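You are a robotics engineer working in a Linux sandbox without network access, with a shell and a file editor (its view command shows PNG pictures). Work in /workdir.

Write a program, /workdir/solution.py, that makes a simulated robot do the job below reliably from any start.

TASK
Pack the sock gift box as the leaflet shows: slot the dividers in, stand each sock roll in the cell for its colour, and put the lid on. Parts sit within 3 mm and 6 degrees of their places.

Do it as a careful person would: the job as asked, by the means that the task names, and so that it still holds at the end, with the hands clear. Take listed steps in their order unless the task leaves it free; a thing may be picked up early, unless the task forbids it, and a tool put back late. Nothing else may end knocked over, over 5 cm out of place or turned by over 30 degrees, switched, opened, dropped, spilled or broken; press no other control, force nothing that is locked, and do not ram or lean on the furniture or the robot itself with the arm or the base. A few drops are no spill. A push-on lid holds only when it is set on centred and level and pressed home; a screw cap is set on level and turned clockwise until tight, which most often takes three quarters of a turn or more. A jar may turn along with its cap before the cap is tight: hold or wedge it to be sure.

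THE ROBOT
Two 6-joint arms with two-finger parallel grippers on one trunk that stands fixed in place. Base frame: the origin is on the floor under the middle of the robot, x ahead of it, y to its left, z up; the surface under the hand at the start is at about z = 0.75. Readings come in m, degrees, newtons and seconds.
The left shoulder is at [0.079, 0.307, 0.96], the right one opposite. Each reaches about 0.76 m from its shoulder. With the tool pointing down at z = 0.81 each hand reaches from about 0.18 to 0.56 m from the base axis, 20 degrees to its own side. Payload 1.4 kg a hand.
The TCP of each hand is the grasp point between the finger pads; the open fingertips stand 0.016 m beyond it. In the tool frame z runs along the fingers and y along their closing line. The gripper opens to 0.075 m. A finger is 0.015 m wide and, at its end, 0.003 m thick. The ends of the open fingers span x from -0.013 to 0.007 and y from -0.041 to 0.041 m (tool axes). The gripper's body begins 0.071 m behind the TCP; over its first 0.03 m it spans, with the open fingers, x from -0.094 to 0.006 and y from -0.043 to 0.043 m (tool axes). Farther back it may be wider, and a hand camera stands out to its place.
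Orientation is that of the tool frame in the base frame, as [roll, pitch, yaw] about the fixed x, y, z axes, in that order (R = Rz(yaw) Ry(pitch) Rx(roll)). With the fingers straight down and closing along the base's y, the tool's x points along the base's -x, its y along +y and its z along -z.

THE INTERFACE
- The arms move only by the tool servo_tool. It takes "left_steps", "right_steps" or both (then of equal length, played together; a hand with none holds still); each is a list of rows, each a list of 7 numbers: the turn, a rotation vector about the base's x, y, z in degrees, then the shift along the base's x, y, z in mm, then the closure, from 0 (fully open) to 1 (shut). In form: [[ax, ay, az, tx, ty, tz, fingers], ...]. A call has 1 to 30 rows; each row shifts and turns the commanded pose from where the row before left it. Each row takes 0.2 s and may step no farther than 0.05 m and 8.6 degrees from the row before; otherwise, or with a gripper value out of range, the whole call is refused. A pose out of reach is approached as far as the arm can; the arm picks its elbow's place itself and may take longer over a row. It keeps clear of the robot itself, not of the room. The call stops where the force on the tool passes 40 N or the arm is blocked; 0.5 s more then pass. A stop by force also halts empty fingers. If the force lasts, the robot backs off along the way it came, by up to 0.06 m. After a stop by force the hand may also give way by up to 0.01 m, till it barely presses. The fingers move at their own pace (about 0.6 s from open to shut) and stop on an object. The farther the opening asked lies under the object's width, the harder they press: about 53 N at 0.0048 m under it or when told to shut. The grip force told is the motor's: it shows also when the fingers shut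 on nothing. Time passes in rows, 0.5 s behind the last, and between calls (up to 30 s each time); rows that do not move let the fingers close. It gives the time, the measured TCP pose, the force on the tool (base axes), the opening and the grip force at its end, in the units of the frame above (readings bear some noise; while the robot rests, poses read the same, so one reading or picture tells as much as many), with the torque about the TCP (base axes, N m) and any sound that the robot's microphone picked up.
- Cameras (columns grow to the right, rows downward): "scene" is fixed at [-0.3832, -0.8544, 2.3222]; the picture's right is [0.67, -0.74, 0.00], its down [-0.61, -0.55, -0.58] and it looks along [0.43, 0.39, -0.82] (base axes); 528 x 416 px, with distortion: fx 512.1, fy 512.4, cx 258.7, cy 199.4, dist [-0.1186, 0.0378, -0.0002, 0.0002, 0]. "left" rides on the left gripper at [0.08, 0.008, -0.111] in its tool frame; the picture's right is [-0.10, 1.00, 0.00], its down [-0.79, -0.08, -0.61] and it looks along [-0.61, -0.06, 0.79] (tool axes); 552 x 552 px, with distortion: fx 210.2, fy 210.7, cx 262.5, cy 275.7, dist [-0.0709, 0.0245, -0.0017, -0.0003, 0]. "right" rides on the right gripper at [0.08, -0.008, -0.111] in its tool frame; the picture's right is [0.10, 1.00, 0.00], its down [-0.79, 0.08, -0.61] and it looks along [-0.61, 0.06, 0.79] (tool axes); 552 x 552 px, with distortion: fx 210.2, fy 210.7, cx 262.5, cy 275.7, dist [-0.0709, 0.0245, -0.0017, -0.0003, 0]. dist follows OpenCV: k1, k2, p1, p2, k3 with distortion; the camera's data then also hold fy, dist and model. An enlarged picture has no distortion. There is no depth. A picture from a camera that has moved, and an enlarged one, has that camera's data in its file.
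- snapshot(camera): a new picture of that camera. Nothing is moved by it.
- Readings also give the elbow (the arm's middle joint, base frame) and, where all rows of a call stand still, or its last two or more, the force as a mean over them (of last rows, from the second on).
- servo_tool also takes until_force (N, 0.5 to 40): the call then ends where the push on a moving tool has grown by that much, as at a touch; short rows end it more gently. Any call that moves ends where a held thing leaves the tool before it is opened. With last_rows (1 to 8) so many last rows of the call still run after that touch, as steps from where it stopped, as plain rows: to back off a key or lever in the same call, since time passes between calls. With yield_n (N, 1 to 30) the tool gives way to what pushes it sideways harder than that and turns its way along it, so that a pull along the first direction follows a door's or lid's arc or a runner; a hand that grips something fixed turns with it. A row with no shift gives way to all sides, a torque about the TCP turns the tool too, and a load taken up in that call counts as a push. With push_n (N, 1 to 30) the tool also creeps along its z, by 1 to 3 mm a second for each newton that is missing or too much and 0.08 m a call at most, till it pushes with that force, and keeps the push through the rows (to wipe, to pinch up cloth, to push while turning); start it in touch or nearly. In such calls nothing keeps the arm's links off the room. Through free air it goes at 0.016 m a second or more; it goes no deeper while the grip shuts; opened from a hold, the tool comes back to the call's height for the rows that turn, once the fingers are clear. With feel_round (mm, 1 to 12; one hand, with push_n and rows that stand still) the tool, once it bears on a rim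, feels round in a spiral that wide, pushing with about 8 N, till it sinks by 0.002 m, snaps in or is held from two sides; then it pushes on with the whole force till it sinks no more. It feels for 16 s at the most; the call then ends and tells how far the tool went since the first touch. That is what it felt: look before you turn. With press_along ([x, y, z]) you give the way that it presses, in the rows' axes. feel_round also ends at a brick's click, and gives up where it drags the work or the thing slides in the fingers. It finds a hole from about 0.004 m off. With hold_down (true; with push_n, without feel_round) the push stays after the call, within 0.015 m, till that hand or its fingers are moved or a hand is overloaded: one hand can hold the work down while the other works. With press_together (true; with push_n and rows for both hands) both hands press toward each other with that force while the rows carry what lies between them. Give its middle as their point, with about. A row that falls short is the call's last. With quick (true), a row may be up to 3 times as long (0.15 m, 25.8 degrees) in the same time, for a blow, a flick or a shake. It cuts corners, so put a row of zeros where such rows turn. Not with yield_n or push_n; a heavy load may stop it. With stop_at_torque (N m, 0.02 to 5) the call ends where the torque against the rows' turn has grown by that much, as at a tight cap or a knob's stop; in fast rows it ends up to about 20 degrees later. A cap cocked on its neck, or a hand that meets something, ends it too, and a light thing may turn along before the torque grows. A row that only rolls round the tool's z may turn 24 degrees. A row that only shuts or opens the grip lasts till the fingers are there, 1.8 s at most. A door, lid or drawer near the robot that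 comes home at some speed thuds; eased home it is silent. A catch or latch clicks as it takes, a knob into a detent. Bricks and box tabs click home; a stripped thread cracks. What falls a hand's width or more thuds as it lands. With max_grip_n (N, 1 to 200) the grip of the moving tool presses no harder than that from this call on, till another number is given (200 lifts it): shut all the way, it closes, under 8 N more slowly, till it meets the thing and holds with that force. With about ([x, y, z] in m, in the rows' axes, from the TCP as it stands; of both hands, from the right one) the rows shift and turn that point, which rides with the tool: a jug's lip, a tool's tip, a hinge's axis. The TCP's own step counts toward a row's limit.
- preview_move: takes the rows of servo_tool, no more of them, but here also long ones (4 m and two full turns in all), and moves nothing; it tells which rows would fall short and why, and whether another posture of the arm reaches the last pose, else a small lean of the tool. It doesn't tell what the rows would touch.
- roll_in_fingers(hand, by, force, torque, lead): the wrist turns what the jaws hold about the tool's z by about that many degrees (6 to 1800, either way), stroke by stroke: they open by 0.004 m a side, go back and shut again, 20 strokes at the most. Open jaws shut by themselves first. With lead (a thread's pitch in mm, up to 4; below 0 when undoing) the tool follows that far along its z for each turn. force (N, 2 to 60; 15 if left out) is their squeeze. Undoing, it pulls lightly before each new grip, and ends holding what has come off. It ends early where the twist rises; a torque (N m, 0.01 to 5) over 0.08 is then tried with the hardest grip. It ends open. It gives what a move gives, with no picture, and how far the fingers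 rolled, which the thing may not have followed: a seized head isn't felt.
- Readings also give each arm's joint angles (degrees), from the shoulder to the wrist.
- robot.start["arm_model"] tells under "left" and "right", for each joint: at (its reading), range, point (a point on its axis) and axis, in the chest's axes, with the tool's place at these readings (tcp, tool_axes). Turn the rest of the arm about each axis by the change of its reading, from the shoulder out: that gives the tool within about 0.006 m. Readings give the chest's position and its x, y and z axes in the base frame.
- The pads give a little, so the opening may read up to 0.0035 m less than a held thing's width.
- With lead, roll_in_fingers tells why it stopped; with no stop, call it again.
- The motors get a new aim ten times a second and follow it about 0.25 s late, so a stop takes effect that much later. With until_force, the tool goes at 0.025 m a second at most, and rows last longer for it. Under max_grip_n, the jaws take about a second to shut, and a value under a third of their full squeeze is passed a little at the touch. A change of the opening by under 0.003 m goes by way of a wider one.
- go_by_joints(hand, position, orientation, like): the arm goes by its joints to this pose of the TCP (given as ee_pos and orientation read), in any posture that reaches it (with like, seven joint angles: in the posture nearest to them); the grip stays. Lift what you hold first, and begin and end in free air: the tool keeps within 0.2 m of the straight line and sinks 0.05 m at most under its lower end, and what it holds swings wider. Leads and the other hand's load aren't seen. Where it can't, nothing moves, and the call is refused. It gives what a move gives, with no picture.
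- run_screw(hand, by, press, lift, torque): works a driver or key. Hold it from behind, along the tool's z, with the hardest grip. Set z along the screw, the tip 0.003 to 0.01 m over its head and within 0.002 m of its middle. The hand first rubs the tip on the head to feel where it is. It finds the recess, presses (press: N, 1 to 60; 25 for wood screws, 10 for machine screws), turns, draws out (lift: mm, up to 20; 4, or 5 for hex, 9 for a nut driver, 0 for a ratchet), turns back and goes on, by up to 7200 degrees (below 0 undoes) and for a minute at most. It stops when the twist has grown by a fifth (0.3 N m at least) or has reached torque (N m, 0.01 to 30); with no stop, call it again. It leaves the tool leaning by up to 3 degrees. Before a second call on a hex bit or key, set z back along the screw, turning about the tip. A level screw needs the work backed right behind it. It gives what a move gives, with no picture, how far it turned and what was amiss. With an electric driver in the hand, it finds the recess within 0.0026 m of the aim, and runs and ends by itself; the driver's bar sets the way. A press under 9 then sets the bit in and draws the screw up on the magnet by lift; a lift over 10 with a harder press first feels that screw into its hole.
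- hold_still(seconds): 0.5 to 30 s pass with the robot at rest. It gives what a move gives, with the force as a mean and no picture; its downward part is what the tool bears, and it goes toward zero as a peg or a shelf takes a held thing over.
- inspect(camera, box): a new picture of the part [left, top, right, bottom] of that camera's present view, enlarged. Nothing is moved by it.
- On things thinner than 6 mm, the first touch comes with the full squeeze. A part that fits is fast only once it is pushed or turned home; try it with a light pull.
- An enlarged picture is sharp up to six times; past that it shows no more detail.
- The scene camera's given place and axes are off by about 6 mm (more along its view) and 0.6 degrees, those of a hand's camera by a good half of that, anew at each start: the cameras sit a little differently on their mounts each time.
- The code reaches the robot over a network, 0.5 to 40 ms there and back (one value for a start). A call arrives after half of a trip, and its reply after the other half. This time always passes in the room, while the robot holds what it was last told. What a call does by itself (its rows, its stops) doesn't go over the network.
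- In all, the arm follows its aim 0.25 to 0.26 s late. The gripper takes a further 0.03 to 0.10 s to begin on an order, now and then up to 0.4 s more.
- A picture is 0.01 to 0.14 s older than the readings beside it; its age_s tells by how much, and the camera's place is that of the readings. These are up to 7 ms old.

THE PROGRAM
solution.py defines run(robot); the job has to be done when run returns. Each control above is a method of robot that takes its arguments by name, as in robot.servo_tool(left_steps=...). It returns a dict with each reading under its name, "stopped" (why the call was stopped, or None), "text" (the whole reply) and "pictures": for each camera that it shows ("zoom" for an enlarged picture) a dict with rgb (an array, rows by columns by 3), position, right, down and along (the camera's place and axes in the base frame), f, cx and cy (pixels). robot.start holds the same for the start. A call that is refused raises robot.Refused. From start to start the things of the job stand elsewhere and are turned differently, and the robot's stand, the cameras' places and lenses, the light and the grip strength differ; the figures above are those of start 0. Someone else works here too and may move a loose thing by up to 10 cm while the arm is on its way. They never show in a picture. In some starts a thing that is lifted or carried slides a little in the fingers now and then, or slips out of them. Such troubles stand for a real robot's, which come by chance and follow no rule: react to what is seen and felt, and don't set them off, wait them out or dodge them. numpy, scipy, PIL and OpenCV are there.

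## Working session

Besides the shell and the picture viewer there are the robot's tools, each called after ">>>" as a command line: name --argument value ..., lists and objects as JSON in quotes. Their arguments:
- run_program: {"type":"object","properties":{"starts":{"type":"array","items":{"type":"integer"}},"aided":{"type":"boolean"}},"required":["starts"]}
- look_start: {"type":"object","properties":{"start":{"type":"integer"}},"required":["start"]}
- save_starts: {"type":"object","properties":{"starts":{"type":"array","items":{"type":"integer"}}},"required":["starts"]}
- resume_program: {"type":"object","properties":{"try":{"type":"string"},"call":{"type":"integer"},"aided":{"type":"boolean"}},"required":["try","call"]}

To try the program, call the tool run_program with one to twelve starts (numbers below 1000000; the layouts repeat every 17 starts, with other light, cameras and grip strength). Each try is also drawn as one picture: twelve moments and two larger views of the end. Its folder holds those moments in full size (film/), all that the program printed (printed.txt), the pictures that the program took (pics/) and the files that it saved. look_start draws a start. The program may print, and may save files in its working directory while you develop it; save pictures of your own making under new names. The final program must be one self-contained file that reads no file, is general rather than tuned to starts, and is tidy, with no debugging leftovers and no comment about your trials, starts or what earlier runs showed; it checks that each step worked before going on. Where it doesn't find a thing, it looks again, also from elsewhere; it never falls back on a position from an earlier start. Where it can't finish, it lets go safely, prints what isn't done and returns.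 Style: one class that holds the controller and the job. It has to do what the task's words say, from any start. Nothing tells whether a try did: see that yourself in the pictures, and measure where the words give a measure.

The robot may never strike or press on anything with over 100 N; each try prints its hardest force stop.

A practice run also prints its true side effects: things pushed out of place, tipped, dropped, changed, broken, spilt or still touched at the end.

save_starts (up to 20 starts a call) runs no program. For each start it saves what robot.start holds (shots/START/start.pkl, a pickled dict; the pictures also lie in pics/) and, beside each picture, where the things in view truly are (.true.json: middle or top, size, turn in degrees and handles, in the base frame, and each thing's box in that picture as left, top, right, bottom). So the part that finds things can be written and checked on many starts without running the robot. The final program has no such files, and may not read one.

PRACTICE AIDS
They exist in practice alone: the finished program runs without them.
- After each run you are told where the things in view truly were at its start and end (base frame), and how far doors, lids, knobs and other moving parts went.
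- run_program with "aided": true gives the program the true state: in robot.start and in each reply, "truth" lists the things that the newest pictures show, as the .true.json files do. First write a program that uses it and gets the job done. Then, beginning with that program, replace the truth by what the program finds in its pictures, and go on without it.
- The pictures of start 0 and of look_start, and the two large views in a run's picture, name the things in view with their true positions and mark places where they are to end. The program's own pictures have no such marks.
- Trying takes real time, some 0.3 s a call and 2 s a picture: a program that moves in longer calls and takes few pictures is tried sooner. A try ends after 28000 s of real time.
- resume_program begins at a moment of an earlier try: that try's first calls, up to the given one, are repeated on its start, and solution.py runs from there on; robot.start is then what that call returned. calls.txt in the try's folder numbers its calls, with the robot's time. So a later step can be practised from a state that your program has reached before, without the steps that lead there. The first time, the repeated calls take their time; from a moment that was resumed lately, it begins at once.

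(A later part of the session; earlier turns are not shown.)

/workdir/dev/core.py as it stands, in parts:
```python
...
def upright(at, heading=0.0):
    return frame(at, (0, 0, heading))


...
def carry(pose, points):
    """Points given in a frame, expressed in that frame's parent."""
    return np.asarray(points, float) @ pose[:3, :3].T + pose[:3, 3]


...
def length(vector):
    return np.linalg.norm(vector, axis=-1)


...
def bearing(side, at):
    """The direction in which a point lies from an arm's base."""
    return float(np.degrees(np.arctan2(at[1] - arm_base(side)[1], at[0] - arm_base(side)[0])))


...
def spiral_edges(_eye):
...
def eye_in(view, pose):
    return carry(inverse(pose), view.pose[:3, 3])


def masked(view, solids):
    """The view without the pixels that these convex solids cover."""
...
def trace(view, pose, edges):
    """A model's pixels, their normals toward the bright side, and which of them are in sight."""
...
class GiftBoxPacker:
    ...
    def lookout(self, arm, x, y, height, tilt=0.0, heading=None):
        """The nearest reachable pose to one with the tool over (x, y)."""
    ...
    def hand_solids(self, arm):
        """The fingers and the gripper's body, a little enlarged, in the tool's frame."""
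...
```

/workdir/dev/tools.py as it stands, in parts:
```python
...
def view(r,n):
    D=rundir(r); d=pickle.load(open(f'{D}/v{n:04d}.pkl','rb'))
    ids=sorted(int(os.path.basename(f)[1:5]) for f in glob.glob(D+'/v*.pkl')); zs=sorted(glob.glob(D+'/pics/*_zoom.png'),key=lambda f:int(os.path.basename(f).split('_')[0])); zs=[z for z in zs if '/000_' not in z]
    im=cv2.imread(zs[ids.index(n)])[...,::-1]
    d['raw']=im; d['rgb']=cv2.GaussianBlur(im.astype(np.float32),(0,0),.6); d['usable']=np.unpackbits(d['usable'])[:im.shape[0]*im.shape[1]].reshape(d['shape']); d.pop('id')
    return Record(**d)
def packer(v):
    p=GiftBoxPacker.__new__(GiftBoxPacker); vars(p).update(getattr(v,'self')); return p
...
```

View /workdir/dev/a.png

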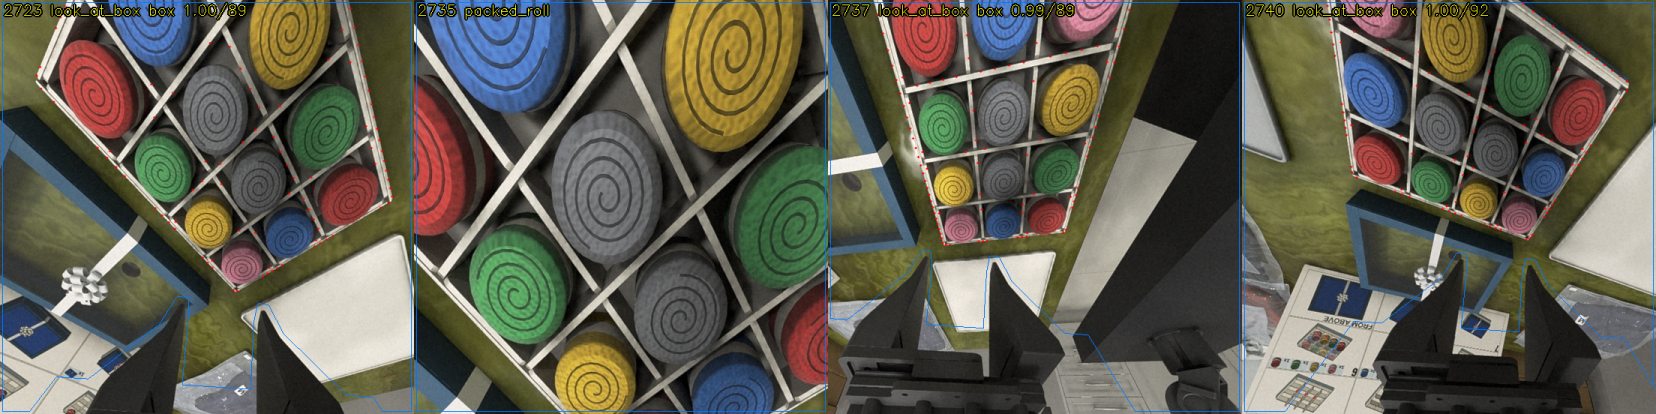

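```bash
cd /workdir/dev; cat > t.py <<'E'
from tools import *
p=packer(view('018_start65',2723)); p.left.errors*=0; p.right.errors*=0
def vis(arm,stand):
    h,back,turn,tilt=stand; ahead=bearing(arm.side,p.box[:,3]); x,y,_=carry(upright(p.box[:3,3],ahead),(-back,0,0)); T=p.lookout(arm,x,y,h,tilt,ahead+turn)
    v=Record(usable=np.pad(np.ones((540,540),np.uint8),6),pose=T@arm.mount,focal=205,centre=np.array([276,276.])); v=masked(v,[carry(T,s) for s in p.hand_solids(arm)])
    o=[]
    for c in p.cells:
        e=eye_in(v,p.box@c.place)-(0,0,52); a=np.degrees(np.arctan2(length(e[:2]),e[2]))
        o.append(a if trace(v,p.box@c.place,spiral_edges(0))[2].all() else 99)
    return np.array(o)
S=[(170,-20,0,0),(170,0,0,0),(200,-20,0,0),(200,0,0,0),(170,45,0,0),(170,-90,0,0)]
for arm in (p.right,p.left):
  for b in ((300,-100),(340,0),(340,80),(390,-200),(390,-280),(390,-50),(440,-150),(490,-50),(490,-150),(520,30)):
    p.box=upright((*b,750)); V=[vis(arm,s) for s in S]
    print(arm.side[0],b,*[f"{(v==99).sum()}/{v[v<99].max():.0f}" for v in V],'best',np.min([V[2],V[4],V[5]],0).max().round())
E
python3 t.py; for s in 53 57 64; do ./lg 018_start$s | grep -A9 "tilt [56]" | grep "move\|stood\|judged" | cut -c1-110; done
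```

```text
r (300, -100) 0/35 1/38 0/31 1/34 2/44 3/23 best 23.0
r (340, 0) 1/36 1/38 0/35 0/36 3/44 6/30 best 30.0
r (340, 80) 1/42 2/43 1/40 1/41 5/46 7/39 best 39.0
r (390, -200) 1/28 2/32 1/26 1/29 4/39 2/24 best 24.0
r (390, -280) 0/32 2/34 0/29 1/30 5/39 3/24 best 22.0
r (390, -50) 1/36 1/38 0/35 0/36 2/44 3/32 best 32.0
r (440, -150) 2/30 2/32 1/29 1/31 3/39 6/30 best 30.0
r (490, -50) 1/44 1/40 2/42 0/42 3/43 9/41 best 41.0
r (490, -150) 1/34 2/36 0/37 1/34 3/39 6/36 best 36.0
r (520, 30) 3/53 1/52 3/49 1/50 2/53 5/52 best 49.0
l (300, -100) 1/39 1/39 1/39 1/37 4/40 5/38 best 38.0
l (340, 0) 1/32 1/34 1/31 1/32 4/38 6/30 best 30.0
l (340, 80) 2/30 2/33 1/27 2/30 4/37 3/25 best 25.0
l (390, -200) 2/56 1/57 1/53 1/53 1/54 2/56 best 53.0
l (390, -280) 0/63 0/63 0/59 0/59 0/62 0/63 best 59.0
l (390, -50) 1/43 1/40 1/41 0/42 4/40 7/39 best 39.0
l (440, -150) 3/55 1/55 3/51 2/52 1/53 3/55 best 51.0
l (490, -50) 3/51 1/51 3/48 1/49 2/48 6/51 best 48.0
l (490, -150) 0/59 0/59 1/56 1/56 0/59 0/59 best 56.0
l (520, 30) 2/48 1/49 3/46 0/46 3/46 7/47 best 46.0
#611 move left grey [741. 71.5] to grey [500.1 -72.1] tilt 62 -18.55 -40.21 2.17 
#617 move left yellow [444.4 426.9] to yellow [448.3 -122.8] tilt 27 18.27 -47.44 3.45 
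#784 move left grey [758.1 61.7] to grey [500.4 -73.] tilt 64 -18.85 -90.26 -1.76 
#815 stood [-1.4 6.2 -34.1 1.4 0.6 0.5] 
#832 stood None 
#374 move left blue [479.8 337.8] to blue [483.8 -234.8] tilt 56 5.14 -41.6 2.46 
#427 stood [0.3 0.4 0.1 -0.1 0. 0.] 
#431 judged blue [-0.9 0.2] 1 
#760 move left red [724. 27.2] to red [435.7 -81.8] tilt 62 -22.34 -45.47 2.12 
#790 stood None 
#802 stood None 
#310 move left blue [555.5 266.8] to blue [481. -234.] tilt 56 -3.83 -29.75 2.37 
#352 stood [0.3 -0.2 -1.8 -0.2 -0.2 -0.] 
#356 judged blue [-1. 0.8] 1 
#684 move left green [729.3 11.8] to None [495.1 58.7] tilt 64 -23.3 -29.02 1.28 
#711 move right green [495.1 58.7] to green [532.3 -183.6] tilt 27 39.5 48.84 2.78 
```

```bash
cd /workdir; wc -l dev/src/*; cat dev/src/0_head.py
```

```text
  185 dev/src/0_head.py
  139 dev/src/1_models.py
  147 dev/src/2_picture.py
   77 dev/src/2a_divsight.py
   94 dev/src/2b_rollsight.py
  226 dev/src/3_motion.py
  220 dev/src/4_sight.py
  158 dev/src/5_div.py
  273 dev/src/6_rolls.py
  148 dev/src/7_lid.py
   42 dev/src/9_run.py
 1709 total
"""Pack the sock gift box: five dividers, twelve sock rolls, the lid.

The arms' readings are several millimetres and degrees off, so every grasp and
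every placement is steered by the hand cameras: edge models of the parts are
fitted to enlarged pictures, and the hand is corrected until the part is where
it belongs. Lengths are in mm, angles in degrees, poses are 4 x 4 matrices.
"""
from functools import cache, partial
from itertools import chain, islice, product
from types import SimpleNamespace as Record

import cv2
import numpy as np
from scipy.ndimage import map_coordinates, maximum_filter
from scipy.spatial.transform import Rotation

TABLE, TRAY = 750.0, 754.0
JAW = 75.0                      # widest opening
FINGERTIP = 16.0                # reach of the fingers beyond the TCP
CARRY = 135.0                   # height of the TCP at which a load clears everything
CAMERA = (84.0, 8.0, -115.0)    # middle of the left camera's housing, in the tool's frame
PLATFORM = (162.0, 437.0, 858.0)  # front, side and top of the robot's own plate
JOINT_LOW = np.array([-148, -88, 14, -88, -88, -118])
JOINT_HIGH = np.array([148, 118, 175, 88, 88, 118])
JOINT_GIVE = np.degrees(1e-3 / np.array([80, 80, 80, 10, 10, 10]))  # per N mm

# The kit. A part's frame is at the middle of its foot, z up. The box and the
# lid have x along their short side; a divider has x along its length.
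PITCH = 51.0
FLOOR, SHOULDER, LINER, RIM = 4.0, 22.0, 40.0, 42.0
BOX_INNER, BOX_RIM, BOX_OUTER = (76.6, 102.1), (82.5, 108.0), (86.5, 112.0)
BEVEL = (2.0, 3.0)              # width and height of the slope on the rim's outside
LONG, SHORT, DIVIDER_HEIGHT, CHAMFER = 209.0, 158.0, 36.0, 2.3
ROLL_RADIUS, ROLL_HEIGHT = 21.0, 52.0
BAND_RADIUS, BAND = 20.7, (18.95, 33.05)
ROLL_GRIP = 39.0                # lowest level of the fingers on a roll: just over the rim
SPIRAL_START, SPIRAL_PITCH = 1.9, 4.4  # the dark line on a roll's top
LID_HEIGHT, LID_FRAME, BOW_RADIUS, BOW_TOP = 40.0, 14.0, 24.0, 66.0

# The leaflet: rows from the far side to the near one, cells from left to right.
PATTERN = (("pink", "yellow", "green", "red"),
           ("blue", "grey", "grey", "blue"),
           ("red", "green", "yellow", "pink"))
# Each colour as log(red / green) and log(blue / green).
COLOURS = {"pink": (0.45, 0.1), "yellow": (0.2, -0.97), "green": (-0.53, -0.48),
           "red": (0.93, -0.06), "blue": (-0.4, 0.4), "grey": (0.0, 0.0)}

TILTS = np.array([0, 6, 12, 17, 22, 27, 32, 36, 40, 44, 48, 52, 56, 59, 62, 64, 66, 67])
# Stands for looking into the box: height, distance short of its middle, turn and tilt of the hand.
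OVERVIEWS = ((160, -75, 0, 0), (170, -60, 30, 0), (170, -60, -30, 0))
# Where to aim, beside a part's place, at one attempt after another to insert it.
PROBES = ((0, 0), (0, 0), (2, 0), (-2, 0), (0, 1.5), (0, -1.5), (4, 0), (-4, 0),
          (2, 2), (-2, -2), (2, -2), (-2, 2))


# ---------------------------------------------------------------- geometry

def frame(at=(0, 0, 0), turn=(0, 0, 0)):
    """The pose with this position and this rotation vector."""
    pose = np.eye(4)
    pose[:3, :3] = cv2.Rodrigues(np.radians(np.asarray(turn, float)))[0]
    pose[:3, 3] = at
    return pose


def upright(at, heading=0.0):
    return frame(at, (0, 0, heading))


def hand_frame(at, heading, tilt):
    """Jaws level, fingers leaning by `tilt` from straight down toward `heading`."""
    return upright(at, heading) @ frame(turn=(0, 180 - tilt, 0))


def top_grip(tilt, level):
    """The tool's pose on an upright round part, with the fingertips down to `level`."""
    pose = hand_frame((0, 0, 0), 0, tilt)
    pad, corner = carry(pose, [(2 + min(tilt, 45) / 9, 0, FINGERTIP), (7, 0, FINGERTIP)])
    return frame((-pad[0], 0, level - corner[2])) @ pose


def inverse(pose):
    back = np.eye(4)
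    back[:3, :3] = pose[:3, :3].T
    back[:3, 3] = -pose[:3, :3].T @ pose[:3, 3]
    return back


def carry(pose, points):
    """Points given in a frame, expressed in that frame's parent."""
    return np.asarray(points, float) @ pose[:3, :3].T + pose[:3, 3]


def difference(start, end):
    """Shift and rotation vector, in the parent's axes, from one pose to another."""
    turn = Rotation.from_matrix(end[:3, :3] @ start[:3, :3].T).as_rotvec(degrees=True)
    return np.r_[end[:3, 3] - start[:3, 3], turn]


def moved(pose, change):
    """The pose after a shift and a turn about its own origin, in the parent's axes."""
    result = frame(pose[:3, 3] + change[:3], change[3:])
    result[:3, :3] = result[:3, :3] @ pose[:3, :3]
    return result


def raised(pose, height):
    return frame((0, 0, height)) @ pose


def offset(reference, pose):
    """Shift and rotation vector of a pose in the axes of a reference pose."""
    return difference(np.eye(4), inverse(reference) @ pose)


def heading_of(pose):
    return float(np.degrees(np.arctan2(-pose[0, 1], pose[1, 1])))


def facing(pose, heading):
    """The pose, turned about its own z axis to a heading."""
    return pose @ upright((0, 0, 0), heading - heading_of(pose))


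def lean_of(pose):
    return float(np.degrees(np.arccos(np.clip(pose[2, 2], -1, 1))))


def length(vector):
    return np.linalg.norm(vector, axis=-1)


def block(half, low, high):
    """The corners of an upright block."""
    return np.array(list(product((-half[0], half[0]), (-half[1], half[1]), (low, high))), float)


# -------------------------------------------------------------- kinematics

def arm_base(side):
    return np.array([60.0, 300.0 if side == "left" else -300.0, 960.0])


def bearing(side, at):
    """The direction in which a point lies from an arm's base."""
    return float(np.degrees(np.arctan2(at[1] - arm_base(side)[1], at[0] - arm_base(side)[0])))


def tool_pose(side, joints):
    swing, shoulder, elbow, pitch, yaw, roll = joints
    return (upright(arm_base(side), swing) @ frame((20, 0, 0), (0, shoulder, 0))
            @ frame((0, 0, 264), (0, elbow - 90, 0)) @ frame((245, 0, 60), (0, pitch, 0))
            @ upright((74, 0, 0), yaw) @ frame(turn=(roll, 0, 0))
            @ frame((166, 0, -44), (0, 90, 0)))


def joint_angles(side, pose):
    """Inverse of tool_pose. Out of reach, the elbow's angle comes out under its limit."""
    wrist = carry(pose, (-44, 0, -166)) - arm_base(side)
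    swing = np.arctan2(wrist[1], wrist[0])
    axes = upright((0, 0, 0), -np.degrees(swing))[:3, :3] @ pose[:3, :3]
    dip = np.arctan2(-axes[2, 2], axes[0, 2])
    out = np.hypot(wrist[0], wrist[1]) - 20 - 74 * np.cos(dip)
    up = wrist[2] + 74 * np.sin(dip)
    upper, fore, crank = 264.0, np.hypot(245, 60), np.arctan2(60, 245)
    cosine = (out ** 2 + up ** 2 - upper ** 2 - fore ** 2) / (2 * upper * fore)
    bend = np.arccos(max(cosine, -1)) if cosine <= 1 else -np.arccosh(cosine)
    shoulder = np.arctan2(out, up) - np.arctan2(fore * np.sin(bend), upper + fore * np.cos(bend))
    elbow = bend + crank
    return np.degrees([swing, shoulder, elbow, dip + np.pi / 2 - shoulder - elbow,
                       np.arcsin(np.clip(axes[1, 2], -1, 1)), np.arctan2(axes[1, 0], axes[1, 1])])


def stretch_left(side, pose):
    """How much farther than to this pose an arm can stretch; below 0 if it can't get there."""
    bend = joint_angles(side, pose)[2] - JOINT_LOW[2]
    return 0.0196 * bend * abs(bend)


def drawn_in(side, pose, spare):
    """The pose, drawn toward the arm's base until the arm has this much stretch left."""
    outward = carry(pose, (-44, 0, -166)) - arm_base(side)
    return frame(outward / length(outward) * min(stretch_left(side, pose) - spare, 0)) @ pose
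```

```bash
cd /workdir; cat dev/src/6_rolls.py
```

```text
    # ------------------------------------------------------------- the rolls

    def pose_of(self, place):
        """Where a roll or a place for one is now; those in the box move with it."""
        return self.box @ place.cell.place if place.cell else place.pose

    def enter_rolls(self, seen):
        """Bring the list of rolls up to date with what a view shows."""
        for sight in seen:
            known = [roll for roll in self.rolls if length(self.pose_of(roll)[:2, 3] - sight.pose[:2, 3]) < 28]
            cells = [cell for cell in self.cells if length(offset(self.box @ cell.place, sight.pose)[:2]) < 20]
            if known:
                known[0].pose = sight.pose
            else:
                self.rolls.append(Record(**vars(sight), cell=cells[0] if cells else None, done=False, misses=0))

    def forget(self, roll):
        self.rolls = [other for other in self.rolls if other is not roll]

    def missing_colours(self):
        return [name for name in COLOURS if sum(roll.colour == name for roll in self.rolls) < 2]

    def find_rolls(self, about):
        """Survey the table until two upright rolls of each colour are known."""
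        for arm, count in ((self.left, 48), (self.right, 24)):
            for k, view in enumerate(islice(self.surveys(arm, about, closely=True), count)):
                self.enter_rolls(spot_rolls(view, np.r_[view.pose[:2, 3], TABLE + 2], 450))
                if k % 4 == 3 and not self.missing_colours():
                    self.note("rolls", *[(roll.colour, roll.pose[:2, 3].round()) for roll in self.rolls if not roll.done])
                    return
        raise RuntimeError("no upright roll was found of: " + ", ".join(self.missing_colours()))

    def room_around(self, points, but=None, rim=RIM):
        """How far each point stays from the table, the robot's plate, the box, the lid and the rolls."""
        gaps = [points[:, 2] - TRAY, (np.abs(points) - PLATFORM).max(axis=1) - 10]
        for pose, top in ((self.box, rim), (self.lid, LID_HEIGHT)):
            gaps.append((np.abs(carry(inverse(pose), points)) - (*BOX_OUTER, top)).max(axis=1))
        posts = [(self.pose_of(roll), ROLL_RADIUS, ROLL_HEIGHT) for roll in self.rolls if roll is not but]
        for pose, radius, top in [(self.lid, BOW_RADIUS, BOW_TOP), *posts]:
            beside = points - carry(pose, (0, 0, top))
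            gaps.append(np.maximum(length(beside[:, :2]) - radius, beside[:, 2]))
        return np.min(gaps, axis=0)

    def camera_room(self, arm, *tools):
        middle = np.multiply(CAMERA, (1, 1 if arm is self.left else -1, 1))
        return self.room_around(np.array([carry(tool, middle) for tool in tools])).min() - 18

    def clearance(self, arm, tool, place, roll):
        """How far the fingers and the camera stay from other things when the tool has a roll at a place."""
        outline = [(7, z) for z in range(16, -33, -4)] + [(z - 19, z) for z in range(16, -13, -4)] + [(2, 16)]
        half = ROLL_RADIUS + (3.5 if place.cell else 6)
        fingers = [(x, s * (half + np.interp(z, (-32, -12, 16), (16, 8, 3))), z) for x, z in outline for s in (-1, 1)]
        return min(self.camera_room(arm, tool),
                   self.room_around(carry(tool, fingers), roll, RIM - 5 * bool(place.cell)).min())

    def rate_grip(self, arm, place, roll, tilt, heading):
        """How comfortably an arm gets at a roll at a place. The flattest grips may fall a little short."""
        pose, grip = facing(self.pose_of(place), heading), top_grip(tilt, ROLL_GRIP)
        short = pose @ frame((np.interp(tilt, (62, 67), (0, -16)), 0, 0)) @ grip
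        slack = self.slack(arm, short, raised(short, 45)) - 2
        return slack if slack < -3 else min(slack, self.clearance(arm, pose @ grip, place, roll) - 1, 4)

    def rate_grips(self, arm, place, roll):
        """For each tilt, the best rating of a grip on a roll at a place, and its heading."""
        ratings = np.full((len(TILTS), 2), -np.inf)
        for (k, tilt), turn in product(enumerate(TILTS), (0, 10, -10, 22, -22, 35, -35, 50, -50, 70, -70)):
            heading = bearing(arm.side, self.pose_of(place)[:, 3]) + turn
            ease = self.rate_grip(arm, place, roll, tilt, heading) if ratings[k, 0] < 3.3 else 0
            if ease > 0 and ease - abs(turn) / 100 > ratings[k, 0]:
                ratings[k] = ease - abs(turn) / 100, heading
        return ratings

    def next_move(self):
        """The next carry of a roll: to its cell, or to where the next one can take it there.

        The cells farthest from the left arm come first, while the box is still open to view.
        """
        taken = [roll.cell for roll in self.rolls]
        empty = [Record(cell=cell) for cell in self.cells if all(cell is not other for other in taken)]
        spots = [Record(cell=None, pose=pose) for pose in self.free_spots
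                 if all(length(offset(pose, self.pose_of(roll))[:2]) > 50 for roll in self.rolls)
                 and all((np.abs(offset(thing, pose)[:2]) - BOX_OUTER).max() > 28 for thing in (self.box, self.lid))]
        waiting = [roll for roll in self.rolls if not roll.done]
        places = waiting + empty + spots
        rate = cache(lambda side, p, r: self.rate_grips(self.arms[side], places[p], waiting[r] if p == r else None))

        def best_move(r, start, end):
            moves = []
            for side, arm in self.arms.items():
                take, put = (rate(side, p, r if p == r else -1) for p in (start, end))
                merit = (np.minimum(take[:, 0], put[:, 0]) - 0.04 * np.abs(TILTS - 22) - waiting[r].misses
                         - abs(bearing(side, self.pose_of(places[start])[:, 3])) / 80)
                k = merit.argmax()
                moves.append(Record(merit=merit[k], arm=arm, roll=waiting[r], place=places[end],
                                    tilt=TILTS[k], take=take[k, 1], put=put[k, 1]))
            return max(moves, key=lambda move: move.merit)

        def relay(r, via, end):
            move = best_move(r, r, via)
            move.merit = min(move.merit, best_move(r, via, end).merit) - 0.3 * (places[via].cell is None)
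            return move

        free = range(len(waiting), len(places))
        ends = sorted((p for p, place in enumerate(places) if place.cell),
                      key=lambda p: -length(self.pose_of(places[p])[:2, 3] - arm_base("left")[:2]))
        for least, end in product((2, 0, -np.inf), ends):
            suited = [r for r, roll in enumerate(waiting) if roll.colour == places[end].cell.colour]
            if end in free:
                choices = ((best_move(r, r, end) for r in suited),
                           (relay(r, via, end) for r, via in product(suited, free) if via != end))
            elif end in suited:
                choices = ([best_move(end, end, end)],)
            else:
                choices = ([best_move(end, end, via) for via in free if least < 0],)
            for moves in choices:
                move = max(moves, key=lambda move: move.merit, default=None)
                if move and move.merit > least:
                    return move
        raise RuntimeError("the remaining rolls are out of the hands' reach")

    def packed_roll(self, arm, place):
        return spot_packed_roll(self.look(arm, carry(place, block((32, 32), 30, ROLL_HEIGHT)), 0), place)

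    def sight_roll(self, arm, roll):
        """Look for a roll where it should be. Its pose as this arm has to aim for it, or None."""
        box = self.sight_box(arm) if roll.cell else None
        pose = None if box is None else self.packed_roll(arm, box @ roll.cell.place)
        if pose is not None:
            return pose
        at = self.pose_of(roll)[:3, 3]
        for span in (45, 125):
            seen = spot_rolls(self.look(arm, at + block((span, span), 15, ROLL_HEIGHT), 0), at, span)
            self.enter_rolls(seen)
            if seen and length(seen[0].pose[:2, 3] - at[:2]) < 28 and seen[0].colour == roll.colour:
                return seen[0].pose
        self.forget(roll)
        return None

    def take_roll(self, move):
        """Line the jaws up over a roll, grip its top and lift it. Its pose in the hand, or None."""
        arm, roll = move.arm, move.roll
        grip, pose = top_grip(move.tilt, ROLL_GRIP), self.pose_of(roll)
        hover = max(38, ROLL_HEIGHT + 34 - (grip @ arm.mount)[2, 3])
        self.park(self.other(arm))
        arm.width = 2 * ROLL_RADIUS + (8 if roll.cell else 12)
        self.travel(arm, drawn_in(arm.side, raised(facing(pose, move.take) @ grip, hover + 12), 12))
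        for attempt in range(6):
            before, pose = pose, self.sight_roll(arm, roll)
            if pose is None or not roll.cell and self.rate_grip(arm, roll, roll, move.tilt, move.take) < -2.5:
                return None
            self.note("hover", difference(facing(before, 0), facing(pose, 0)))
            goal = facing(pose, move.take) @ grip
            if attempt and length(pose[:3, 3] - before[:3, 3]) < 3:
                break
            self.settle(arm, drawn_in(arm.side, raised(goal, hover), 7), 1.5)
        if not self.settle(arm, drawn_in(arm.side, goal, 2.5)):
            return None
        along, _, up, _, pitch, _ = offset(inverse(grip), inverse(self.tool(arm)) @ facing(pose, move.take))
        if not self.grasp(arm, (35, 45), 30):
            return None
        if not roll.cell and lean_of(pose) < 2.2:
            self.free_spots.append(upright(pose[:3, 3]))
        self.forget(roll)
        return self.held_roll(arm, inverse(grip) @ frame((along, 0, up), (0, pitch, 0)))

    def held_roll(self, arm, held):
        """The roll's pose in the hand, measured by its band; None if the hand is empty."""
        arm.load = None
        if self.opening(arm) < 30:
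            return None
        guess = self.tool(arm) @ held
        view = self.look(arm, carry(guess, roll_solid(0, 8)), 0)
        image = 2 * tone(view)
        found = max((fit(view, image, band_edges, guess, (3, 0.6, 4, 0.6, 5, 0.01), (20, 12, 8, 5, 3),
                         start=guess @ frame((0, 0, slid))) for slid in (0, -4, -8)), key=lambda f: f.count)
        self.note("held", offset(guess, found.pose), found.support, self.opening(arm))
        held = inverse(self.tool(arm)) @ found.pose if found.support > 0.6 else held
        arm.load = carry(held, roll_solid(-2, 2))
        return held

    def put_roll(self, move, held):
        """Stand the held roll at its place and let go. False if it was lost on the way."""
        arm, cell = move.arm, move.place.cell
        for _ in range(5):
            if cell:
                place = facing(cell.place, move.put - heading_of(self.box))
                box = self.reach_box(arm, raised(place, 68) @ inverse(held), CARRY)
            else:
                place = facing(move.place.pose, move.put)
                self.travel(arm, raised(place, 60) @ inverse(held))
            held = self.held_roll(arm, held)
            if held is None:
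                return False
            if cell:
                too_deep = max(RIM - FLOOR - 1 - carry(inverse(held), (7, 0, FINGERTIP))[2], 0)
                height = self.sink_roll(arm, box, raised(place, too_deep) @ inverse(held))
            else:
                self.settle(arm, raised(place, 1) @ inverse(held), 1.0)
                height = offset(place, self.tool(arm) @ held)[2]
            if height < 7:
                self.let_go(arm, 2 * ROLL_RADIUS + 7, 45 + 1.5 * max(0, move.tilt - 40))
                return True
            self.lift(arm, 40)
        raise RuntimeError(f"a {move.roll.colour} roll would not go down into its place")

    def sink_roll(self, arm, box, aim):
        """Guide the held roll into its cell, down to just over the floor. How far short it ends."""

        def over_cell(miss):
            return length(miss[:2]) < 1.8 and length(miss[3:5]) < 1.5 and miss[2] > -5

        def centred(miss):
            return length(miss[:2]) < 0.6 and miss[2] > -1.5

        box = self.guide(arm, box, raised(aim, 48), over_cell, 12.0)
        if box is not None:
            self.settle(arm, raised(box @ aim, 12), 3.0)
            box = self.track_box(arm, box)
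        if box is not None:
            box = self.guide(arm, box, raised(aim, 3), centred, 8.0)
        self.note("stood", None if box is None else difference(self.tool(arm), box @ aim))
        return np.inf if box is None else difference(box @ aim, self.tool(arm))[2]

    def check_rolls(self, arm, rolls, stands):
        """Measure rolls in the box, from one stand after another while some seem to be out of place."""
        sights = [[] for _ in rolls]
        for roll in rolls:
            roll.done = False
        for stand in stands:
            box = self.view_box(arm, *stand) if stand else self.sight_box(arm)
            for roll, misses in zip(rolls, sights):
                pose = None if box is None or roll.done else self.packed_roll(arm, box @ roll.cell.place)
                if pose is not None:
                    misses.append(offset(box @ roll.cell.place, pose @ frame((0, 0, ROLL_HEIGHT)))[:2])
                    self.note("judged", roll.colour, misses[-1], len(misses))
                    roll.done = length(np.mean(misses, axis=0)) < min(2.2 + roll.misses / 3, 2.8)
            if all(roll.done for roll in rolls):
                return True
        for roll, misses in zip(rolls, sights):
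            roll.misses += 0.5 * (not roll.done)
            if not misses:
                self.forget(roll)
        return False

    def carry_roll(self, move):
        arm, roll, cell = move.arm, move.roll, move.place.cell
        self.note("move", arm.side, roll.colour, self.pose_of(roll)[:2, 3], "to", cell and cell.colour,
                  self.pose_of(move.place)[:2, 3], "tilt", move.tilt, move.take, move.put, move.merit)
        held = self.take_roll(move)
        if held is None:
            roll.misses += 0.5
        elif self.put_roll(move, held):
            roll.cell, roll.pose = cell, self.pose_of(move.place)
            self.rolls.append(roll)
            if cell and cell.colour == roll.colour:
                self.check_rolls(arm, [roll], (None, *OVERVIEWS[:1]))

    def rolls_done(self):
        return sum(roll.done for roll in self.rolls)

    def fill_cells(self):
        about = self.box[:2, 3] + (0, 400)
        for _ in range(45):
            packed = [roll for roll in self.rolls if roll.cell and roll.cell.colour == roll.colour]
            if len(packed) == len(self.cells) and self.check_rolls(self.right, packed, OVERVIEWS):
                return
            if self.missing_colours():
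                self.find_rolls(about)
            move = self.next_move()
            about = self.pose_of(move.roll)[:2, 3]
            self.carry_roll(move)
        raise RuntimeError("the rolls don't stay in their places")
```

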